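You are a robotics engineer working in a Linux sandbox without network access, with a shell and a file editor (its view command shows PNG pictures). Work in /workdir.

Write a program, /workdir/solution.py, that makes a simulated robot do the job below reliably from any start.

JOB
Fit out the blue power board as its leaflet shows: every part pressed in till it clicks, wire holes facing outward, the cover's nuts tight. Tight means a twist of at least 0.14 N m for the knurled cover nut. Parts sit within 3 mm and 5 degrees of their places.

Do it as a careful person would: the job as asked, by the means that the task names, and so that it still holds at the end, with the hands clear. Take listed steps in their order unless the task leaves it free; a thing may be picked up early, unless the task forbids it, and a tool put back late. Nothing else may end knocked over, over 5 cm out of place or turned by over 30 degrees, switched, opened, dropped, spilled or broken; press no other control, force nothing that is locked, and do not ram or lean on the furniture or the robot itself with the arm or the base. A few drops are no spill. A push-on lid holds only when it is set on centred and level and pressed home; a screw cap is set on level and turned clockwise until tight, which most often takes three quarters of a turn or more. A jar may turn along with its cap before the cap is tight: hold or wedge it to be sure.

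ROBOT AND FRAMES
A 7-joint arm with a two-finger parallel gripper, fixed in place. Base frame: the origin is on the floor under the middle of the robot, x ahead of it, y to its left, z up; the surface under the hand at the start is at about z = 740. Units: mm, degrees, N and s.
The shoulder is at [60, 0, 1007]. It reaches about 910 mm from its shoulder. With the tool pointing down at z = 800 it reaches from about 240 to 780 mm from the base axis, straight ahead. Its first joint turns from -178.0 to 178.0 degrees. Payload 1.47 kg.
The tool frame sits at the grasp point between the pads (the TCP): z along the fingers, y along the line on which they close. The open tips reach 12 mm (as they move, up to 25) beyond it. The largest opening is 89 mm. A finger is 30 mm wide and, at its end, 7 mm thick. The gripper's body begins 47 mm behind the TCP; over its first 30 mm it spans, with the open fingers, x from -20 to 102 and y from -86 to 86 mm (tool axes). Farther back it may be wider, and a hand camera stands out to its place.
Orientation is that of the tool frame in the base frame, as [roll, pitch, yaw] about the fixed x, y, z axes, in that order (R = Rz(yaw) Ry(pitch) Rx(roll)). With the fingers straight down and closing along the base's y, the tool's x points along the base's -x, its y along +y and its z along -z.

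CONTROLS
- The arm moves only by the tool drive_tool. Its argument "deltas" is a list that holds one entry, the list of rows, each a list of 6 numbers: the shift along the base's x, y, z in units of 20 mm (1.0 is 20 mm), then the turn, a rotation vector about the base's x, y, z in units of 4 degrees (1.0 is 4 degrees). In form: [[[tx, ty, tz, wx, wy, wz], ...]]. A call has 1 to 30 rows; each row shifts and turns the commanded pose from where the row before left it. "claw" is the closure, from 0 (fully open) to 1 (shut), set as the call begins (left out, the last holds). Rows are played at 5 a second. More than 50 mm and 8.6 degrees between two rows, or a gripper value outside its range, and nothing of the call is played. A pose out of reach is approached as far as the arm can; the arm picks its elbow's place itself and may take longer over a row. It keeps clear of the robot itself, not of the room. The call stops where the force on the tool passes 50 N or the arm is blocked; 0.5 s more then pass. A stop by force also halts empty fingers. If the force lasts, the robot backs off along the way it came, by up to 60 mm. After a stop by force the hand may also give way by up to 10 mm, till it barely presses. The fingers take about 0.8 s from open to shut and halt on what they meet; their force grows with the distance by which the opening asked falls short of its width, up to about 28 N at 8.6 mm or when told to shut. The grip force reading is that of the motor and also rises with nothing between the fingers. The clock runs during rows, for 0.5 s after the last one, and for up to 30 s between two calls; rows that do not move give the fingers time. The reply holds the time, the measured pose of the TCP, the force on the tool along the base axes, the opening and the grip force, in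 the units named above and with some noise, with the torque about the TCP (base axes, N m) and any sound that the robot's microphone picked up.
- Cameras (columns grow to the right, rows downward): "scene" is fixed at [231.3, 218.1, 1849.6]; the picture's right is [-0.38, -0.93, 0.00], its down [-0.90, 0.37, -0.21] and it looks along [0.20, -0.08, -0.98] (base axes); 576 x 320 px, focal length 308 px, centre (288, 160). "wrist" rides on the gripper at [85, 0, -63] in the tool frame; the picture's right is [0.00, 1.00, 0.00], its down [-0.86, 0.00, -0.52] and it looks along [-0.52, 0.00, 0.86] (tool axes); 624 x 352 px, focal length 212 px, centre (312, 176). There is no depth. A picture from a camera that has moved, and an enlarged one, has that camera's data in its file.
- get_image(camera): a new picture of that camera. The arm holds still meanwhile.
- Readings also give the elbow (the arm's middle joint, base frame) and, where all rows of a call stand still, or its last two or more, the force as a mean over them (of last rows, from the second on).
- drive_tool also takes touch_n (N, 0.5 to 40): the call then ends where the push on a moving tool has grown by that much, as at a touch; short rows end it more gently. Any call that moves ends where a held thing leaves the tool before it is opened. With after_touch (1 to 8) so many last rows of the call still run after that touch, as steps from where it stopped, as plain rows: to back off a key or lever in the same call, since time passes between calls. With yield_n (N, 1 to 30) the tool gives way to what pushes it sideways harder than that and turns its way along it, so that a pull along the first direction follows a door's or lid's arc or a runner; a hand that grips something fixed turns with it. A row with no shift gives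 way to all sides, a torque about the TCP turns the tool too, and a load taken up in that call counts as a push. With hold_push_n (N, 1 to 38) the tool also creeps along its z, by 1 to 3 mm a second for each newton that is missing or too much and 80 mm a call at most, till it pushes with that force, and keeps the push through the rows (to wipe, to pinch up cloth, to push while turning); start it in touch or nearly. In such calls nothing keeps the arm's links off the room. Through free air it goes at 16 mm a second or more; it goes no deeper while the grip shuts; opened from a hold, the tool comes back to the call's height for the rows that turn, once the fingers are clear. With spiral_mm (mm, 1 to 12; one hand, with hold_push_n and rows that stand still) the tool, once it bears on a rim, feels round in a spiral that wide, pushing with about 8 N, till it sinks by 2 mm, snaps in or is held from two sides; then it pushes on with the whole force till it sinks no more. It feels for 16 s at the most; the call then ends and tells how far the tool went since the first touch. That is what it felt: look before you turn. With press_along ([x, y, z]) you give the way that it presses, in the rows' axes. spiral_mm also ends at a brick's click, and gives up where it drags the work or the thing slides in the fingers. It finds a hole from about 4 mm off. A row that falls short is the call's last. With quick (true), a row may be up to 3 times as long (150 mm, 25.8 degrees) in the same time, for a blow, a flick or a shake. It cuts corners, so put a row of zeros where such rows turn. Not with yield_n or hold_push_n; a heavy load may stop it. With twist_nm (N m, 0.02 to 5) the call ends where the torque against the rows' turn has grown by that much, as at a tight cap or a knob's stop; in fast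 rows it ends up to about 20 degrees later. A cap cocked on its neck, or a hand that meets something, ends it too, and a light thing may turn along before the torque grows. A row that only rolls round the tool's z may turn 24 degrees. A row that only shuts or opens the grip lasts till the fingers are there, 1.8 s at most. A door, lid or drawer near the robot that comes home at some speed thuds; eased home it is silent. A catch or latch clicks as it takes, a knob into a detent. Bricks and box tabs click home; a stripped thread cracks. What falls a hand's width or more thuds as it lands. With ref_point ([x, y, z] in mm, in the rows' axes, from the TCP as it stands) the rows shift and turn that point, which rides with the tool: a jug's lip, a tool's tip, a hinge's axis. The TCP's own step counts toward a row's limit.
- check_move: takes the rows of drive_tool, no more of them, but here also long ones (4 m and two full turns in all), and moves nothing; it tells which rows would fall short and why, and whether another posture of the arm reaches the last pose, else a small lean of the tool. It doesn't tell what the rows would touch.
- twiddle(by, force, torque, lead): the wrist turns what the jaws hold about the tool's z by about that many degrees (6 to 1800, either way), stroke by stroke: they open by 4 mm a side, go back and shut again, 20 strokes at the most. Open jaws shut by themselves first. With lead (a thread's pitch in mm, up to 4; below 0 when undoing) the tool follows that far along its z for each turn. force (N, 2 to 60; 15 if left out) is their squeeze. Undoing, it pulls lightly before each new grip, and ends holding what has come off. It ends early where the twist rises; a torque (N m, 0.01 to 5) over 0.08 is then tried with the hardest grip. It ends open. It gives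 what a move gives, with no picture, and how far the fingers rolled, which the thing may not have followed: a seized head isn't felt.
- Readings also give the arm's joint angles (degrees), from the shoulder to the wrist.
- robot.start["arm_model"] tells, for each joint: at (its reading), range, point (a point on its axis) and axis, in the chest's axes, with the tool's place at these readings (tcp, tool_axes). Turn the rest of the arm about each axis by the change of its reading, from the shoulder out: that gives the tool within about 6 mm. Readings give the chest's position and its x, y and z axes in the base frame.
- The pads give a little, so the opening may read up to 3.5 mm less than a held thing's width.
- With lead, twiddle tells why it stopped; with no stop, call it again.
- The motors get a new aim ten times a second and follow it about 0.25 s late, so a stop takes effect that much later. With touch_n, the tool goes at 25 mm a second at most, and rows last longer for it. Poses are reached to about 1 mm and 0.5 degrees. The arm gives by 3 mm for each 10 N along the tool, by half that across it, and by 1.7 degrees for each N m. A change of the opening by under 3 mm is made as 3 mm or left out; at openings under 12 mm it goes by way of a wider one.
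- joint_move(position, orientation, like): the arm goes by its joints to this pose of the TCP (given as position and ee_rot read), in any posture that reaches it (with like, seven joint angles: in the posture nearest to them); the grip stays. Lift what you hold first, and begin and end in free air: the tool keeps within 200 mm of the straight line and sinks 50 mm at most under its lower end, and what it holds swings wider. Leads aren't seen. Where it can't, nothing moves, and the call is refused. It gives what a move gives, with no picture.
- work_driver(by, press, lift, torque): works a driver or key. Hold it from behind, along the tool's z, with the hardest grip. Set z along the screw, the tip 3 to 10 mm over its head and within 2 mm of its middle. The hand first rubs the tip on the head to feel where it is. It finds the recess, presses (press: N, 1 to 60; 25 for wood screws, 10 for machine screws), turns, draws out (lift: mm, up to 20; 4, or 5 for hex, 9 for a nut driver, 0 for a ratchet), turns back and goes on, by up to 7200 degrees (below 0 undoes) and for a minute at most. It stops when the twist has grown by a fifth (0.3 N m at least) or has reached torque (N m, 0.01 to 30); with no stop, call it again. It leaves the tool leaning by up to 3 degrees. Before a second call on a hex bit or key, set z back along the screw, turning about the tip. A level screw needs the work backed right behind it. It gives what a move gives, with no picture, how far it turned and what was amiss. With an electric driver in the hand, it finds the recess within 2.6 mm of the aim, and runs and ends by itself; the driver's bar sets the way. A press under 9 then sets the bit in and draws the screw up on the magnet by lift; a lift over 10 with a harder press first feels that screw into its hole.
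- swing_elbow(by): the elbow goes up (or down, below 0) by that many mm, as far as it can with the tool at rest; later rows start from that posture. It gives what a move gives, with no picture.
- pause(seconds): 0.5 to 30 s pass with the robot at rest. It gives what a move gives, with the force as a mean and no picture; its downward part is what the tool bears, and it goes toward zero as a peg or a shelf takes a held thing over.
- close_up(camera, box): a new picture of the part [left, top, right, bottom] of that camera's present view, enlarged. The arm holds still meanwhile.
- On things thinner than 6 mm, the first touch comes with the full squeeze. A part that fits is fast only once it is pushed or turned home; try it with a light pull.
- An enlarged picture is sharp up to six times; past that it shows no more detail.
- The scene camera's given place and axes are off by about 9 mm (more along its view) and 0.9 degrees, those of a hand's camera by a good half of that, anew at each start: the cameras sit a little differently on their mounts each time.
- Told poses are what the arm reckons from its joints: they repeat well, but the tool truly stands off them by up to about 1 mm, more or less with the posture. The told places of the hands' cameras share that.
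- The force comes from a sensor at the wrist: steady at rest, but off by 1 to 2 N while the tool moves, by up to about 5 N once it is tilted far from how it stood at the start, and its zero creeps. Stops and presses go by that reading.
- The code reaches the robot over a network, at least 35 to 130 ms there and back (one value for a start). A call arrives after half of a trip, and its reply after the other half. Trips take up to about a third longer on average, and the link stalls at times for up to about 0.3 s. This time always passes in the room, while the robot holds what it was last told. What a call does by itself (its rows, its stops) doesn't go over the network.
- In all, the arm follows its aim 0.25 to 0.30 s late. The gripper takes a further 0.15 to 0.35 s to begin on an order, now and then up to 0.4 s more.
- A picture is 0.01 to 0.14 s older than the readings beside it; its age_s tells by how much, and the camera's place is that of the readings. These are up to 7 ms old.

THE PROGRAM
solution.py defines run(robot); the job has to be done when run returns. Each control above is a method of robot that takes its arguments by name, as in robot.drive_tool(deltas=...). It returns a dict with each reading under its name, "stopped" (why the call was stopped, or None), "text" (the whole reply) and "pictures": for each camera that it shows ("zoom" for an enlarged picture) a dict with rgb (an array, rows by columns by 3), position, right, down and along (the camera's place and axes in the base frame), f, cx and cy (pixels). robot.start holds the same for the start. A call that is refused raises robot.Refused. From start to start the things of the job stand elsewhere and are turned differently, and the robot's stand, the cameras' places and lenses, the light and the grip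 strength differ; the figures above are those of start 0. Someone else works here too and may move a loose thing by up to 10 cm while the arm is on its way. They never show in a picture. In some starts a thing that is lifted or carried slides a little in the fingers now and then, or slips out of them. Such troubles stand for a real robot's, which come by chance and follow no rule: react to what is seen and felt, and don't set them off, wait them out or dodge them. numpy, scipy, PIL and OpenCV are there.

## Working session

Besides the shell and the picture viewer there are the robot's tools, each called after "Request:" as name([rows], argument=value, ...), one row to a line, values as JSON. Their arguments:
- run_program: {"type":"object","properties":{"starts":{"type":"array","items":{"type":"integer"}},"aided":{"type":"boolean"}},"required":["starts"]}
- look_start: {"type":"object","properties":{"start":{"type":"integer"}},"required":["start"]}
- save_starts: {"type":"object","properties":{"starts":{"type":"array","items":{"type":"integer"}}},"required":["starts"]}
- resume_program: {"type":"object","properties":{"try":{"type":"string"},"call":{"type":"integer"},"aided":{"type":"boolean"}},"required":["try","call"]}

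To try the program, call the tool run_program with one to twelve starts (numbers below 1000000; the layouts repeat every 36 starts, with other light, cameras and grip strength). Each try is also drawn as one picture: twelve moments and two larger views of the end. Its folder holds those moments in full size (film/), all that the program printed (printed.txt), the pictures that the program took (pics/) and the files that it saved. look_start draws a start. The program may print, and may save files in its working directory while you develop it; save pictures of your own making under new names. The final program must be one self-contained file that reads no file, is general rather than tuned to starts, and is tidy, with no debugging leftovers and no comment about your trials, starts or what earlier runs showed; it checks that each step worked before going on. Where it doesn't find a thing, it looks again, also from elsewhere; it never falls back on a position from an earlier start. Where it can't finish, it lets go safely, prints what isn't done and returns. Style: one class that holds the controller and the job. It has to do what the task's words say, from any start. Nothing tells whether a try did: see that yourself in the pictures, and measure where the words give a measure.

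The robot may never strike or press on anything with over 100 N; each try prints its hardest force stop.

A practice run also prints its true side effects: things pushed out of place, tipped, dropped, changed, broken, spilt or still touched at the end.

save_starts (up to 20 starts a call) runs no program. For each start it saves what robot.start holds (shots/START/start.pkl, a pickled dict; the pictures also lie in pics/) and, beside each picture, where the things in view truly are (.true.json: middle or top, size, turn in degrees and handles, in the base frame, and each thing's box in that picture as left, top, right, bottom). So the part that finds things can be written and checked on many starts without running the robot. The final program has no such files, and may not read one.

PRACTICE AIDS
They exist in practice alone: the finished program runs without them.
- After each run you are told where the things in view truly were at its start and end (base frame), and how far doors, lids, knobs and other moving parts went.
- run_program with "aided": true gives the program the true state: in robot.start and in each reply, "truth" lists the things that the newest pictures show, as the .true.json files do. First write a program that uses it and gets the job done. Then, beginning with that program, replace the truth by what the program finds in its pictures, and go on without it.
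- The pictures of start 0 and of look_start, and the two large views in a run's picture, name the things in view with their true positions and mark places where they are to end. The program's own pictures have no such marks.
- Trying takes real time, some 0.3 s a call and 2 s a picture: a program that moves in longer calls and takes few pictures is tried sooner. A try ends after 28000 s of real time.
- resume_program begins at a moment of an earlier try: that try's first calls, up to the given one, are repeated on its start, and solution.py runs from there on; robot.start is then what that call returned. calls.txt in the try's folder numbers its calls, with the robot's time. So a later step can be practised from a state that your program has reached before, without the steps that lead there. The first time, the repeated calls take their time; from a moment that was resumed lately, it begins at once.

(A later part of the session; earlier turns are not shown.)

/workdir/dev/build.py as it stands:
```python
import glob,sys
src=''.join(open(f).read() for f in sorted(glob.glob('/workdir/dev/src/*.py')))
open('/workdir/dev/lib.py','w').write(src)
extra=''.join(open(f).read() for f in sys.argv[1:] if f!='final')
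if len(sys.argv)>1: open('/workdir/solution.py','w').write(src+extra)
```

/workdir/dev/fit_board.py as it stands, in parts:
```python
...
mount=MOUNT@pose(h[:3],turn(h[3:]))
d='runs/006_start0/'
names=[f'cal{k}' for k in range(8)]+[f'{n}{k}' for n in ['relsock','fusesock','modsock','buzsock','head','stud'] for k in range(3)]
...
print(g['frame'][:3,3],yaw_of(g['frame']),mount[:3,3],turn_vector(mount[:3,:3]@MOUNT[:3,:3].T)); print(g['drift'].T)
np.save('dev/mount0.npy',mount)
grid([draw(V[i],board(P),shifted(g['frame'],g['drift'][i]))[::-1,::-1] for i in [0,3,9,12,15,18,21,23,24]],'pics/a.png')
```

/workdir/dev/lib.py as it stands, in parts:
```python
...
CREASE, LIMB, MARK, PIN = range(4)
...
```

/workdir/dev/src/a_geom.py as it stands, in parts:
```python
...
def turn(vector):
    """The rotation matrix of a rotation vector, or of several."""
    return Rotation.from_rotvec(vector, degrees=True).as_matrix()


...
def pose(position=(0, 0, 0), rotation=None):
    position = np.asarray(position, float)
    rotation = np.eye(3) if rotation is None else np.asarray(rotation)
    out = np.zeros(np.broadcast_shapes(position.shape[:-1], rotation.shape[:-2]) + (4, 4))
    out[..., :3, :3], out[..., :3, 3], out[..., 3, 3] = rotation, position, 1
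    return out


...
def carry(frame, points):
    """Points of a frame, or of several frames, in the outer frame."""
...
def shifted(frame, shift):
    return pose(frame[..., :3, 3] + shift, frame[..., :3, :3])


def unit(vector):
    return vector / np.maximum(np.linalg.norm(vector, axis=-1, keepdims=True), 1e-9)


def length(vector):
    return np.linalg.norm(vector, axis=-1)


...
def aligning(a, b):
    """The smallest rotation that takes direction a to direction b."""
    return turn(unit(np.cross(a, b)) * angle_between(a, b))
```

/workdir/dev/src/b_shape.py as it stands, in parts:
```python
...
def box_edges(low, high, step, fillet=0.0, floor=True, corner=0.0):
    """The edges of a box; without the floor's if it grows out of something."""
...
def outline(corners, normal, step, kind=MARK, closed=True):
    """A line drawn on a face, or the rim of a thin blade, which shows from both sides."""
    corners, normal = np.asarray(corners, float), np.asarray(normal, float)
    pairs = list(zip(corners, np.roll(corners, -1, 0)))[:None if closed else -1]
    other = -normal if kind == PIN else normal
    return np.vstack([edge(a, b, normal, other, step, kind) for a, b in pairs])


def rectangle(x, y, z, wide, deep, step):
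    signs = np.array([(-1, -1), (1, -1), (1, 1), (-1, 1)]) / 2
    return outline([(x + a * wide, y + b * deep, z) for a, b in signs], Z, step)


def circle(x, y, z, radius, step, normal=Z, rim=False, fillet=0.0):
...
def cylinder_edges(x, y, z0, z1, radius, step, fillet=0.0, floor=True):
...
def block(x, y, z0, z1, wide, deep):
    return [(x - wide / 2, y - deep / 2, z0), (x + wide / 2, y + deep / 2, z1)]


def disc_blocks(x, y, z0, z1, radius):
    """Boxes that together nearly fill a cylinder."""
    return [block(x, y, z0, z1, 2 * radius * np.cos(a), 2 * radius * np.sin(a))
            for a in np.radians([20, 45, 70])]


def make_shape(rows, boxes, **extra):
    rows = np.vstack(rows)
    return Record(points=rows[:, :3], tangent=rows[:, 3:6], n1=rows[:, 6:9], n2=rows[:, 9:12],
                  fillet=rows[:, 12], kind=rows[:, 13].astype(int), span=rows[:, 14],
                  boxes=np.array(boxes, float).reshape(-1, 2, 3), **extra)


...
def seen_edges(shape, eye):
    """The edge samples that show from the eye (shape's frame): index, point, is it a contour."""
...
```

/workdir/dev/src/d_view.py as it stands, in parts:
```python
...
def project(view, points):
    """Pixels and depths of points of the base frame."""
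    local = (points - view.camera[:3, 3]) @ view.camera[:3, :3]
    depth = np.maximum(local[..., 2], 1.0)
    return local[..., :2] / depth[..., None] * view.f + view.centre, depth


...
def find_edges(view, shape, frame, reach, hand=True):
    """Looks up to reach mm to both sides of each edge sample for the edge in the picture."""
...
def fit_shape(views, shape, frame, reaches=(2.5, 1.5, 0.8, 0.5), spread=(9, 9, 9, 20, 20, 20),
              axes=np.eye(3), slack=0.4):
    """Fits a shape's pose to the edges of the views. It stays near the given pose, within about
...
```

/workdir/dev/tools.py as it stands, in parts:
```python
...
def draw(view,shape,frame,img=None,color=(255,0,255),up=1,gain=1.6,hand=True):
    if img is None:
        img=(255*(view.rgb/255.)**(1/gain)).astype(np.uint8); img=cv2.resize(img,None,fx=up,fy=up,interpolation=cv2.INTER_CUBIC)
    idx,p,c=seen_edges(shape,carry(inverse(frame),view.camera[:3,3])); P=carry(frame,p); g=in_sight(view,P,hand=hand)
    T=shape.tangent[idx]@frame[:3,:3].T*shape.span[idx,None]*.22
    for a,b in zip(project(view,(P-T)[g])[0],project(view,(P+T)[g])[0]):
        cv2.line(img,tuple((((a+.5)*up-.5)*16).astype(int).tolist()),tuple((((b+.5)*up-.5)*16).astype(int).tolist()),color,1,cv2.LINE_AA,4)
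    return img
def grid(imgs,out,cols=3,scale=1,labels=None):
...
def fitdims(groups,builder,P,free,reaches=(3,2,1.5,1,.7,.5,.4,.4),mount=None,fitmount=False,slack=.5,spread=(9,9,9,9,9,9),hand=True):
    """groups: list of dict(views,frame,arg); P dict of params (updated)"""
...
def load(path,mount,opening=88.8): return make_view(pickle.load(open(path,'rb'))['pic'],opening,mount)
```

View /workdir/pics/a.png

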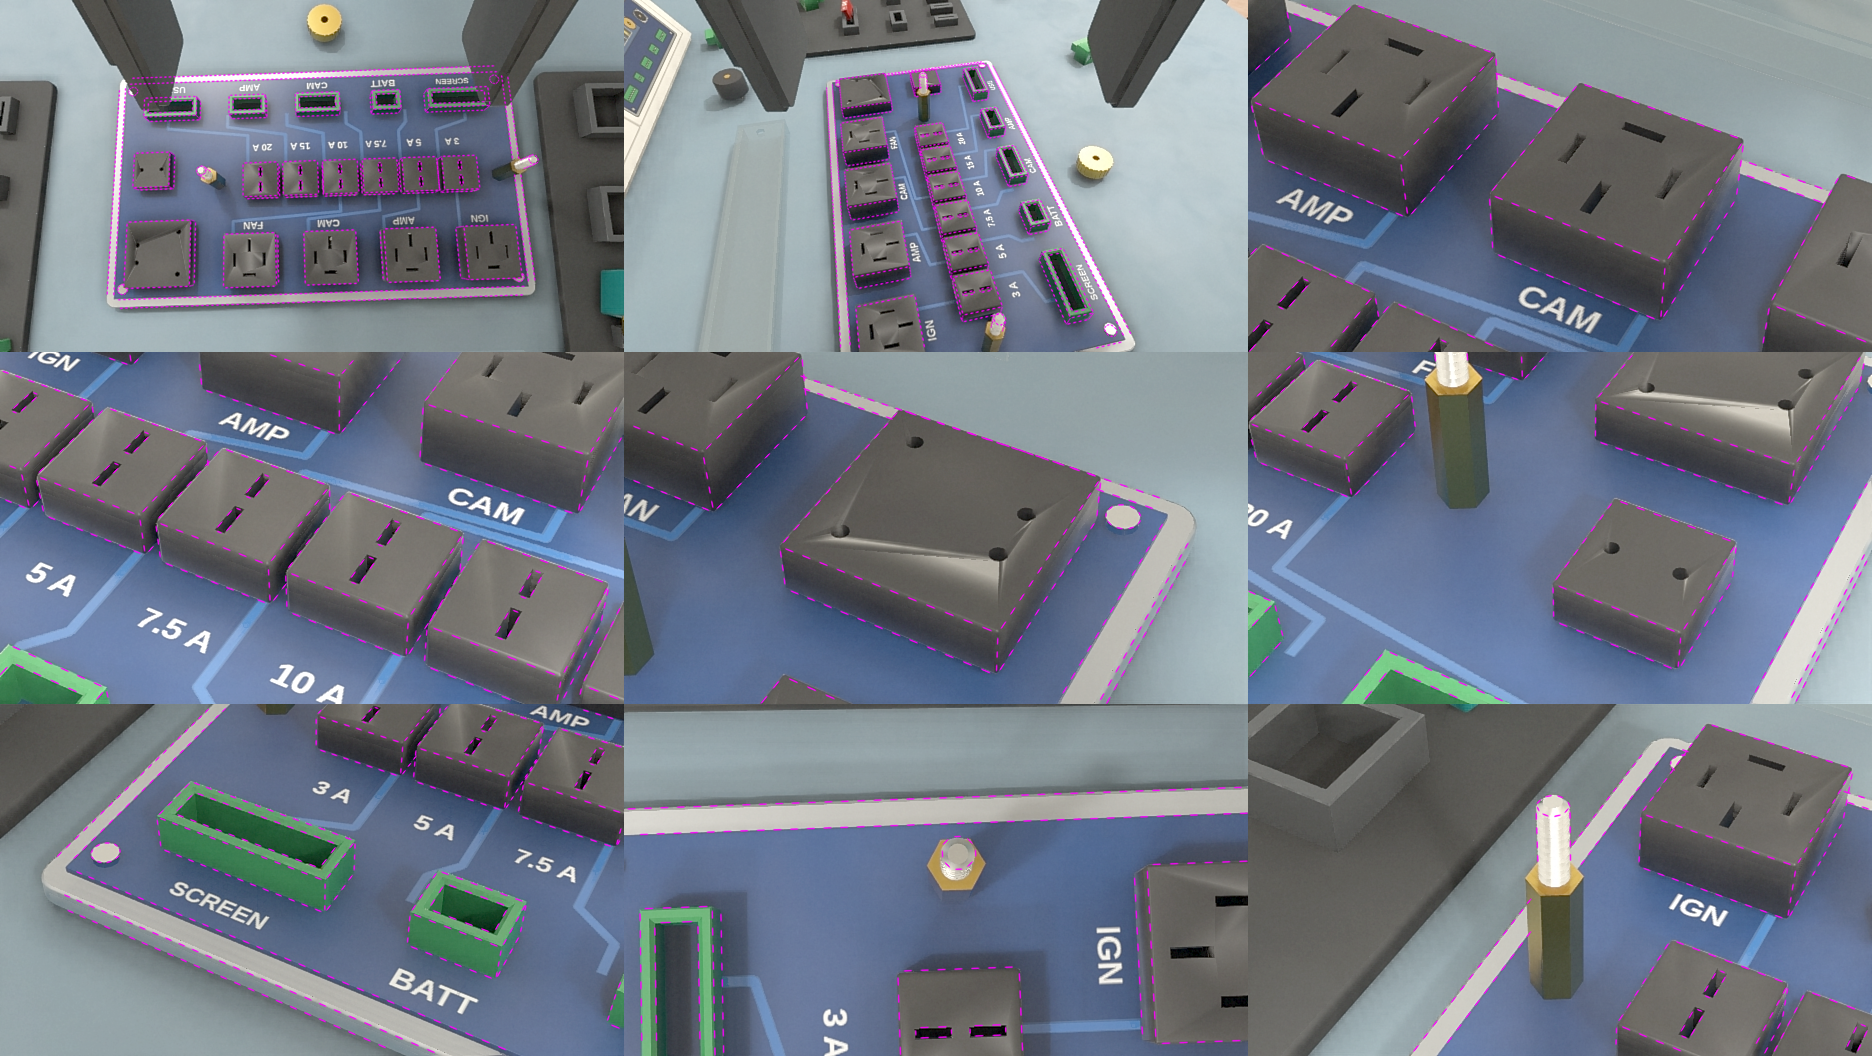

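```bash
cd /workdir; cat > dev/src/e_search.py <<'E'
# ---------------------------------------------------------------- searching for a part's pose

BINS = 8


def edge_maps(view, centre, radius, cell):
    """A patch about the centre, one pixel to a cell (mm): nearness of edges, for each direction."""
    middle, depth = project(view, centre)
    zoom = view.f / depth * cell
    half = int(radius / cell)
    tensor = [np.sum(a * b, 2) for a, b in ((view.dx, view.dx), (view.dy, view.dy), (view.dx, view.dy))]
    power = np.sqrt(tensor[0] + tensor[1])
    ridge = cv2.morphologyEx(power, cv2.MORPH_TOPHAT, np.ones((7, 7), np.uint8))
    ridge = np.maximum(ridge - 2 * view.grain, 0)
    ridge = ridge / (ridge + 0.012)
    direction = np.arctan2(2 * tensor[2], tensor[0] - tensor[1])
    warp = np.array([[zoom, 0, middle[0] - half * zoom], [0, zoom, middle[1] - half * zoom]])
    grow = np.ones((max(1, int(round(zoom))),) * 2, np.uint8)

    def cut(image):
        return cv2.warpAffine(image.astype(np.float32), warp, (2 * half + 1,) * 2,
                              flags=cv2.INTER_LINEAR | cv2.WARP_INVERSE_MAP, borderValue=0.3)

    maps = []
    for k in range(BINS):
        layer = ridge * np.clip((np.cos(direction - 2 * np.pi * k / BINS) - 0.3) / 0.5, 0, 1)
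        layer = cut(cv2.dilate(cv2.blur(layer, (2, 2)), grow))
        near = cv2.dilate(layer, np.ones((3, 3), np.uint8))
        maps.append(np.maximum(layer, np.maximum(0.8 * near, 0.45 * cv2.dilate(near, np.ones((3, 3), np.uint8)))))
    return maps, cut, middle, zoom, half


@lru_cache(maxsize=None)
def sphere_points(count):
    k = np.arange(count) + 0.5
    z, a = 1 - 2 * k / count, np.pi * (1 + 5 ** 0.5) * k
    return np.c_[np.sqrt(1 - z * z) * np.cos(a), np.sqrt(1 - z * z) * np.sin(a), z]


def edge_worth(shape, index, contour):
    kind = shape.kind[index]
    return shape.span[index] * np.where(kind == PIN, 1.3, np.where(contour | (kind == MARK), 1.0, 0.5))


def aspects(shape, count=56):
    """For many directions of view, a fixed number of the edge samples that show, with their worth."""
    if not hasattr(shape, "aspects"):
        picks, worths = [], []
        for way in sphere_points(400):
            index, _, contour = seen_edges(shape, shape.middle + way * 160)
            total = np.cumsum(edge_worth(shape, index, contour))
            picks.append(index[np.searchsorted(total, (np.arange(count) + 0.5) / count * total[-1])])
            worths.append(total[-1])
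        shape.aspects = np.array(picks), np.array(worths)
    return shape.aspects


def coarse_poses(patches, shape, rotations, places, keep):
    """Tries each rotation with the shape's middle at each place, and returns the best poses."""
    picks, worths = aspects(shape)
    centre = places.mean(0)
    total = np.zeros((len(rotations), len(places)), np.float32)
    for view, stack, middle, zoom, half in patches:
        size = 2 * half + 1
        eye = unit(view.camera[:3, 3] - centre)
        aspect = np.argmax(eye @ rotations @ sphere_points(400).T, 1)
        index = picks[aspect]
        points = centre + (shape.points[index] - shape.middle) @ np.swapaxes(rotations, 1, 2)
        pixels = project(view, points)[0]
        way = project(view, points + shape.tangent[index] @ np.swapaxes(rotations, 1, 2))[0] - pixels
        layer = np.round((np.arctan2(way[..., 1], way[..., 0]) / np.pi + 0.5) * BINS).astype(int) % BINS
        inner = project(view, centre + (shape.core - shape.middle) @ np.swapaxes(rotations, 1, 2))[0]
        shifts = np.round((project(view, places)[0] - project(view, centre)[0]) / zoom / 2).astype(int) * 2
        shifts, which = np.unique(shifts[:, 1] * size + shifts[:, 0], return_inverse=True)

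        def gather(spots, layers):
            cell = np.round((spots - middle) / zoom).astype(int) + half
            cell = ((layers * size + cell[..., 1]) * size + cell[..., 0]).astype(np.int32)
            return np.stack([stack.take(cell + shift, mode="clip").mean(1) for shift in shifts], 1)

        score = (gather(pixels, layer) - 0.3) * (worths[aspect] / worths.mean())[:, None] ** 0.5
        total += (score + 0.6 * gather(inner, BINS))[:, which]
    lowest = ((shape.corners - shape.middle) @ rotations[:, 2].T).min(0)[:, None] + places[:, 2]
    return total, lowest


def best_poses(total, shape, rotations, places, keep):
    poses = []
    for flat in np.argsort(-total, axis=None)[:1500]:
        r, p = np.unravel_index(flat, total.shape)
        frame = pose(places[p] - rotations[r] @ shape.middle, rotations[r])
        if all(length(places[p] - q) > 4.5 or np.trace(rotations[r] @ other[:3, :3].T) < 2.86 for other, q, _ in poses):
            poses.append((frame, places[p], total[r, p]))
            if len(poses) == keep:
                break
    return [(score, frame) for frame, _, score in poses]


def edge_support(views, shape, frame, drift=None):
    """How well a pose explains the edges: a score to compare poses by, and the share that is found."""
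    score, hit, all_ = 0.0, 0.0, 1e-6
    for k, view in enumerate(views):
        found = find_edges(view, shape, frame if drift is None else shifted(frame, drift[k]), 0.7)
        match = found.strength * np.exp(-(found.offset / np.maximum(0.45, 1.2 * found.pixel)) ** 2)
        worth = edge_worth(shape, found.index, found.contour)
        score += worth @ (match - 0.3)
        hit, all_ = hit + worth @ match, all_ + worth.sum()
    return score / len(views), hit / all_


def rest_rotations(ups, step):
    return np.array([turn(Z * yaw) @ (aligning(up, Z) if up[2] > -0.99 else turn(X * 180))
                     for up in np.array(ups, float) for yaw in np.arange(0, 360, step)])


def grid_places(centre, radius, levels, step=1.5):
    line = np.arange(-radius, radius + 0.1, step)
    return np.array([(centre[0] + a, centre[1] + b, z) for a in line for b in line for z in levels
                     if a * a + b * b <= radius * radius + 1])


E
cat > dev/fit_parts.py <<'E'
from tools import *
mount=np.load('dev/mount0.npy')
def fin(rows,boxes,body):
    b=np.array(boxes,float); lo,hi=b[:,0].min(0),b[:,1].max(0)
    corners=np.array([[x[i,0],x[j,1],x[k,2]] for x in b for i in(0,1) for j in(0,1) for k in(0,1)])
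    bb=np.array(body,float); core=bb[0]+(bb[1]-bb[0])*np.array([(i,j,k) for i in(.15,.85) for j in(.15,.85) for k in(.15,.85)])
    return make_shape(rows,boxes,middle=(lo+hi)/2,corners=corners,core=core)
def blade(x,y,along,w,l,tipw,tipl,st):
    a=np.array(along,float); o=np.array([x,y,0.])
    return outline([o+a*u+Z*v for u,v in[(-w/2,0),(-w/2,tipl-l),(-tipw/2,-l),(tipw/2,-l),(w/2,tipl-l),(w/2,0)]],np.cross(a,Z),st,PIN,False)
def fuse(P):
    p=Record(**P); st=1.5; b=block(0,0,0,p.h1,p.t,p.w); r=block(0,0,p.h1,p.h,p.rt,p.rw)
    return fin([box_edges(*b,st,fillet=.3),box_edges(*r,st,fillet=.3)]+[blade(0,s*p.o,Y,p.bw,p.bl,p.tw,p.tl,st) for s in(-1,1)],[b,r,block(0,0,-p.bl,0,.4,14)],b)
def relay(P):
    p=Record(**P); st=2; b=block(0,0,0,p.h,p.w,p.w)
    return fin([box_edges(*b,st,fillet=p.f),rectangle(0,p.sy,p.h,p.sw,p.sd,st)]+[blade(x,y,a,p.bw,p.bl,p.tw,p.tl,st) for x,y,a in[(-p.o,0,Y),(p.o,0,Y),(0,p.ob,X),(0,-p.of,Y)]],[b,block(0,0,-p.bl,-p.bl+.1,16,16)],b)
def term(P,n):
    p=Record(**P); st=1.5; L=p.l0+p.pp*n; b=block(0,0,0,p.h,L,p.d); g=block(0,p.o,-p.pl+p.c,0,L-p.dl,p.pd)
    return fin([box_edges(*b,st,fillet=p.f),box_edges(*g,st),outline([(a*(L-p.dl-2*p.c2)/2,p.o+c*(p.pd/2-p.c2),-p.pl) for a,c in[(-1,-1),(1,-1),(1,1),(-1,1)]],-Z,st)],[b,g],b)
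def nut(P):
    p=Record(**P); return fin([cylinder_edges(0,0,0,p.h,p.r,2),circle(0,0,p.h,p.hr,1.5)],disc_blocks(0,0,0,p.h,p.r),block(0,0,0,p.h,16,16))
def buz(P):
    p=Record(**P); return fin([cylinder_edges(0,0,0,p.h,p.r,2,fillet=p.f),circle(0,0,p.h,p.hr,1.5)]+[cylinder_edges(s*6,0,-6,0,.9,1.5) for s in(-1,1)],disc_blocks(0,0,0,p.h,p.r)+[block(0,0,-6,0,1,1)],block(0,0,0,p.h,16,16))
def mod(P):
    p=Record(**P); b=block(0,0,0,p.h,p.w,p.w); F=[block((i-4)*p.fp,p.fy,p.h,p.H,p.ft,p.fl) for i in range(9)]
    pins=[(-p.a,p.b),(p.c,p.d),(p.e,p.g),(-p.i,-p.j)]
    return fin([box_edges(*b,2.5,fillet=p.f)]+[box_edges(*f,3,floor=False) for f in F]+[cylinder_edges(x,y,-p.pl,0,p.pr,1.5) for x,y in pins],[b]+F+[block(0,0,-6,-5.9,24,24)],b)
UPS=[X,-X,Y,-Y,Z,-Z]
def init(views,shape,c,ups=UPS):
    c=np.array(c,float); R=rest_rotations(ups,8); pl=grid_places(c,3,[c[2]]); pat=[]
    for v in views:
        maps,cut,mid,zoom,half=edge_maps(v,c,45,.75); pat.append((v,np.array(maps+[0*maps[0]]).ravel(),mid,zoom,half))
    t=time.time(); tot,low=coarse_poses(pat,shape,R,pl,0); out=[]
    for s,f in best_poses(tot,shape,R,pl,12):
        f,dr=fit_shape(views,shape,f); out.append((edge_support(views,shape,f,dr),f))
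    out.sort(key=lambda a:-a[0][0]); print(np.round([o[0] for o in out[:4]],2).tolist(),round(time.time()-t,2),carry(out[0][1],shape.middle)); return out[0][1]
a='runs/005_start0/'; b='runs/006_start0/'
def VV(d,n,k): return [load(f'{d}{n}{i}_zoom.pkl',mount) for i in range(k)]
ims=[]
def go(builder,P,items,free=None,show=2):
    G=[]
    for views,c,arg,ups in items:
        G.append(dict(views=views,frame=init(views,builder(P,*arg),c,ups),arg=arg))
    fitdims(G,builder,P,free or list(P),reaches=(1.5,1.2,1,1,.7,.7,.5,.5,.4,.4))
    for g in G:
        print('   ',g['frame'][:3,3],g['frame'][2,:3])
        for i in range(show): ims.append(draw(g['views'][-1-i],builder(P,*g['arg']),shifted(g['frame'],g['drift'][-1-i]))[::-1,::-1][:,110:-110])
go(fuse,dict(h1=10.3,h=12.3,t=3.8,w=18.4,rt=5,rw=19,o=4.6,bw=5.2,bl=6.5,tw=3,tl=1.8),[(VV(a,'orange',3),(452,-309,742),(),UPS),(VV(a,'purple',3),(356,-325,742),(),UPS)],show=1)
go(relay,dict(h=25,w=28,f=1,sy=-10,sw=22,sd=3,bw=6.3,bl=11,tw=4,tl=2,o=8.4,ob=8,of=8.4),[(VV(a,'grey',3),(345,166,754),(),UPS)])
go(term,dict(l0=4,pp=5,h=14,d=15,o=2,pl=8,c=1.5,c2=1,dl=2,pd=7,f=.7),[(VV(b,'four',4),(633,-215,753),(4,),UPS),(VV(b,'two',4),(645,-138,753),(2,),UPS)])
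go(nut,dict(h=12,r=11.5,hr=2.5),[(VV(a,'nut',3),(438,59,746),(),[Z])],show=1)
go(buz,dict(h=15,r=12,f=1,hr=2),[(VV(b,'buz',2),(697,-76,751),(),[Z])],show=1)
go(mod,dict(h=10,w=40,f=1,fp=4.6,fy=3,H=22,ft=1.3,fl=33,a=12,b=12,c=12,d=5,e=12,g=-5,i=12,j=12,pl=6,pr=.9),[(VV(a,'mod',3)+VV(b,'modlow',2),(367,362,754),(),[Z])])
grid(ims,'pics/a.png',4)
E
python3 dev/build.py; python3 dev/fit_parts.py
```

```text
[[59.73, 0.75], [59.32, 0.75], [1.69, 0.31], [-6.54, 0.25]] 0.21 [ 450.84 -309.13  740.86]
[[54.55, 0.71], [54.41, 0.71], [-0.08, 0.3], [-4.01, 0.27]] 0.22 [ 355.68 -324.88  740.92]
med res 0.046 {'h1': 9.95, 'h': 12.3, 't': 4.28, 'w': 18.51, 'rt': 5.75, 'rw': 19.08, 'o': 4.83, 'bw': 5.13, 'bl': 6.62, 'tw': 3.18, 'tl': 1.57}
    [ 453.4  -310.52  740.38] [-1.    0.01  0.03]
    [ 353.7  -322.78  740.44] [ 1.   -0.    0.05]
[[81.05, 0.56], [52.32, 0.47], [48.38, 0.46], [6.28, 0.32]] 0.25 [345.24 166.21 752.6 ]
med res 0.06 {'h': 25.06, 'w': 28.04, 'f': 1.11, 'sy': -10.15, 'sw': 22.1, 'sd': 3.21, 'bw': 6.55, 'bl': 11.06, 'tw': 4.56, 'tl': 1.32, 'o': 8.56, 'ob': 7.96, 'of': 7.98}
    [351.44 162.86 752.36] [ 1.  0. -0.]
[[63.49, 0.66], [36.48, 0.51], [7.88, 0.35], [6.44, 0.35]] 0.29 [ 633.13 -214.58  752.08]
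[[55.4, 0.72], [22.38, 0.47], [17.31, 0.43], [11.3, 0.37]] 0.26 [ 644.54 -137.96  751.52]
med res 0.053 {'l0': 3.63, 'pp': 5.15, 'h': 14.03, 'd': 14.89, 'o': 1.99, 'pl': 7.64, 'c': 1.17, 'c2': 0.85, 'dl': 1.81, 'pd': 7.12, 'f': 0.22}
    [ 629.51 -215.67  751.78] [ 0.    1.   -0.01]
    [ 643.51 -134.11  750.96] [ 1.    0.01 -0.  ]
[[32.53, 0.55], [31.64, 0.55], [31.61, 0.55], [30.88, 0.54]] 0.2 [437.73  59.02 745.21]
med res 0.063 {'h': 12.5, 'r': 11.06, 'hr': 2.5}
    [437.46  58.65 738.61] [-0.01  0.    1.  ]
[[51.84, 0.66], [51.47, 0.67], [51.36, 0.67], [51.2, 0.67]] 0.18 [696.2  -75.41 748.94]
med res 0.046 {'h': 15.97, 'r': 11.86, 'f': 1.35, 'hr': 2.03}
    [696.28 -75.35 743.59] [ 0.01 -0.02  1.  ]
[[212.91, 0.55], [48.7, 0.36], [-6.01, 0.29], [-12.2, 0.28]] 0.6 [366.71 362.22 754.04]
med res 0.059 {'h': 10.21, 'w': 39.89, 'f': 0.85, 'fp': 4.69, 'fy': 3.55, 'H': 22.15, 'ft': 1.49, 'fl': 32.74, 'a': 11.64, 'b': 11.93, 'c': 12.0, 'd': 5.0, 'e': 12.0, 'g': -5.0, 'i': 12.07, 'j': 11.69, 'pl': 5.87, 'pr': 1.05}
    [366.47 362.54 745.62] [-0. -0.  1.]
```

View /workdir/pics/a.png

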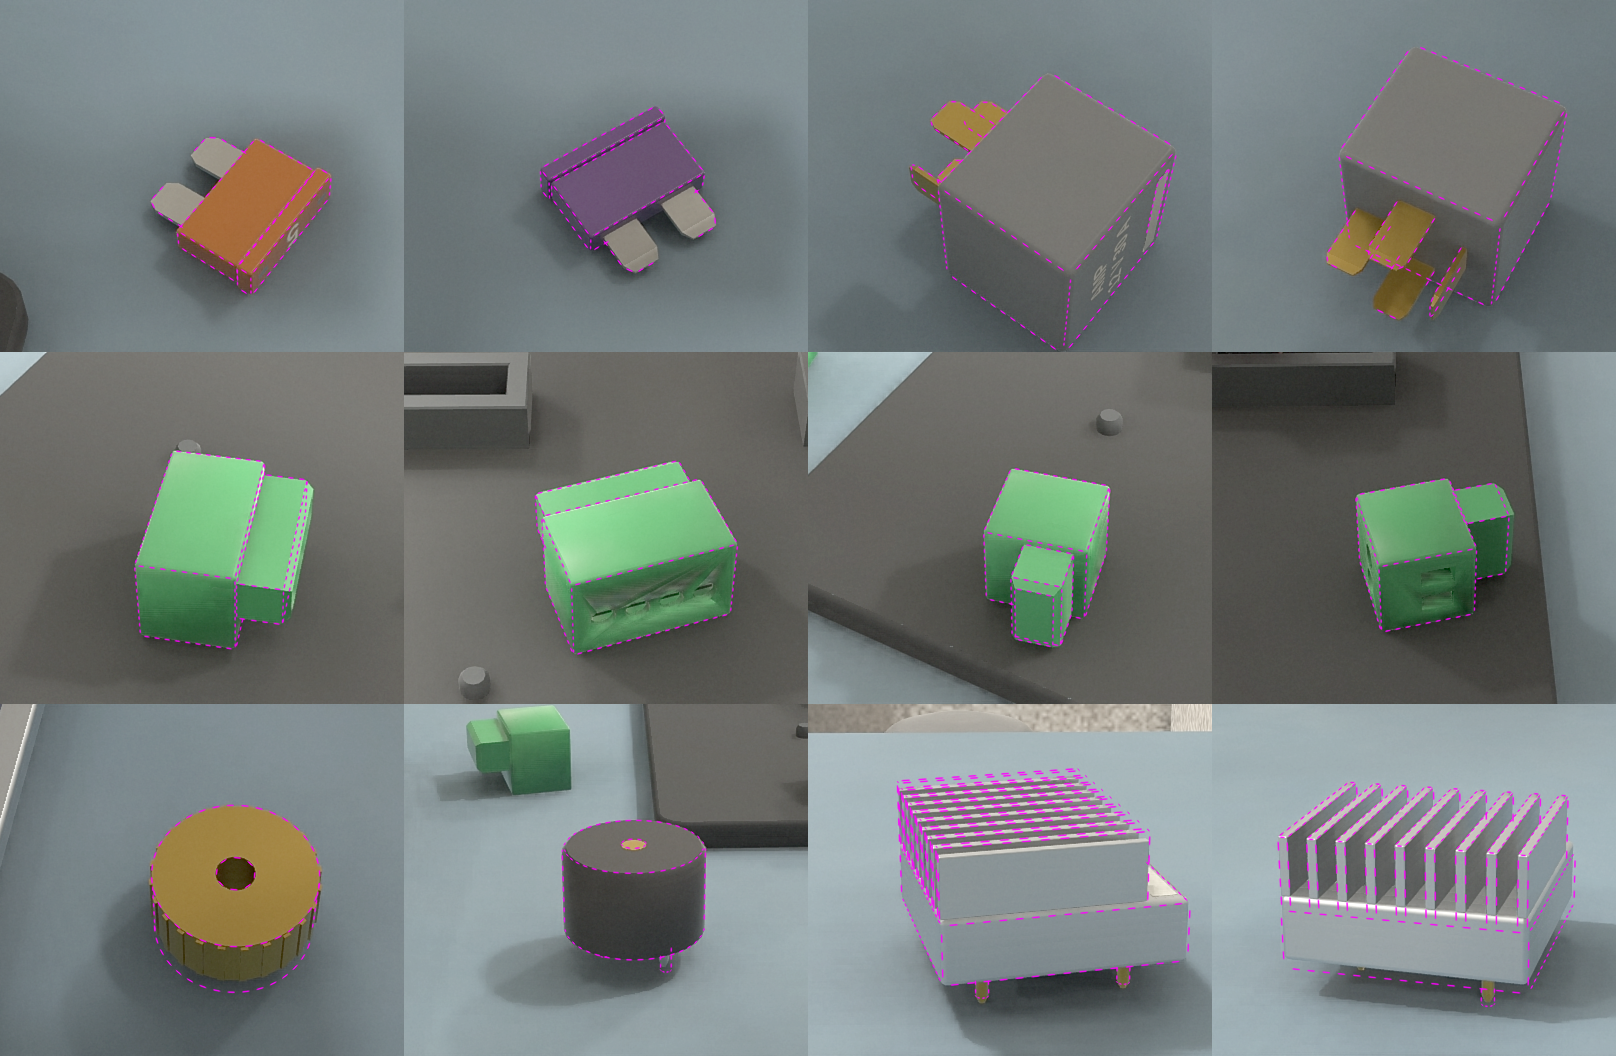

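```bash
cd /workdir && ls -la . dev dev/src runs && wc -l dev/src/*.py
```

```text
.:
total 40
drwxr-xr-x  7 agent agent 4096 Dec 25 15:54 .
drwxr-xr-x 22 root  root  4096 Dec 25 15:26 ..
drwxr-xr-x  3 agent agent 4096 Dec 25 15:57 dev
drwxr-xr-x  2 agent agent 4096 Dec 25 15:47 pics
drwxr-xr-x  6 agent agent 4096 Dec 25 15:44 runs
drwxr-xr-x 38 agent agent 4096 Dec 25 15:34 shots
-rw-r--r--  1 agent agent 4719 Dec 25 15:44 solution.py
drwxr-xr-x  3 agent agent 4096 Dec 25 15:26 start0

dev:
total 80
drwxr-xr-x 3 agent agent  4096 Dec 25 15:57 .
drwxr-xr-x 7 agent agent  4096 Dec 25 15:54 ..
-rw-r--r-- 1 agent agent  3046 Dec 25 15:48 ba0.py
-rw-r--r-- 1 agent agent  2673 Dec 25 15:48 ba1.py
-rw-r--r-- 1 agent agent  2398 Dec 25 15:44 base0.py
-rw-r--r-- 1 agent agent   275 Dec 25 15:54 build.py
-rw-r--r-- 1 agent agent  2245 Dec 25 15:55 fit_board.py
-rw-r--r-- 1 agent agent  4293 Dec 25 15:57 fit_parts.py
-rw-r--r-- 1 agent agent   184 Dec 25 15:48 h0.npy
-rw-r--r-- 1 agent agent  2054 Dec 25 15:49 h1.pkl
-rw-r--r-- 1 agent agent 20326 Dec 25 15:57 lib.py
-rw-r--r-- 1 agent agent   840 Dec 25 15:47 mont.py
-rw-r--r-- 1 agent agent   256 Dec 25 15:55 mount0.npy
drwxr-xr-x 2 agent agent  4096 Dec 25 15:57 src
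-rw-r--r-- 1 agent agent  3842 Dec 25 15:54 tools.py

dev/src:
total 40
drwxr-xr-x 2 agent agent 4096 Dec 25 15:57 .
drwxr-xr-x 3 agent agent 4096 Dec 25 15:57 ..
-rw-r--r-- 1 agent agent 2259 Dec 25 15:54 a_geom.py
-rw-r--r-- 1 agent agent 5509 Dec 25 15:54 b_shape.py
-rw-r--r-- 1 agent agent   77 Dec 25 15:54 c_models.py
-rw-r--r-- 1 agent agent 6573 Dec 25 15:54 d_view.py
-rw-r--r-- 1 agent agent 5908 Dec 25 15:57 e_search.py

runs:
total 24
drwxr-xr-x 6 agent agent 4096 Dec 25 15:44 .
drwxr-xr-x 7 agent agent 4096 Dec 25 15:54 ..
drwxr-xr-x 3 agent agent 4096 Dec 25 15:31 002_start1
drwxr-xr-x 4 agent agent 4096 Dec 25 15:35 004_start0
drwxr-xr-x 4 agent agent 4096 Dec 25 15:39 005_start0
drwxr-xr-x 4 agent agent 4096 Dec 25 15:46 006_start0
   78 dev/src/a_geom.py
  118 dev/src/b_shape.py
    3 dev/src/c_models.py
  130 dev/src/d_view.py
  121 dev/src/e_search.py
  450 total
```

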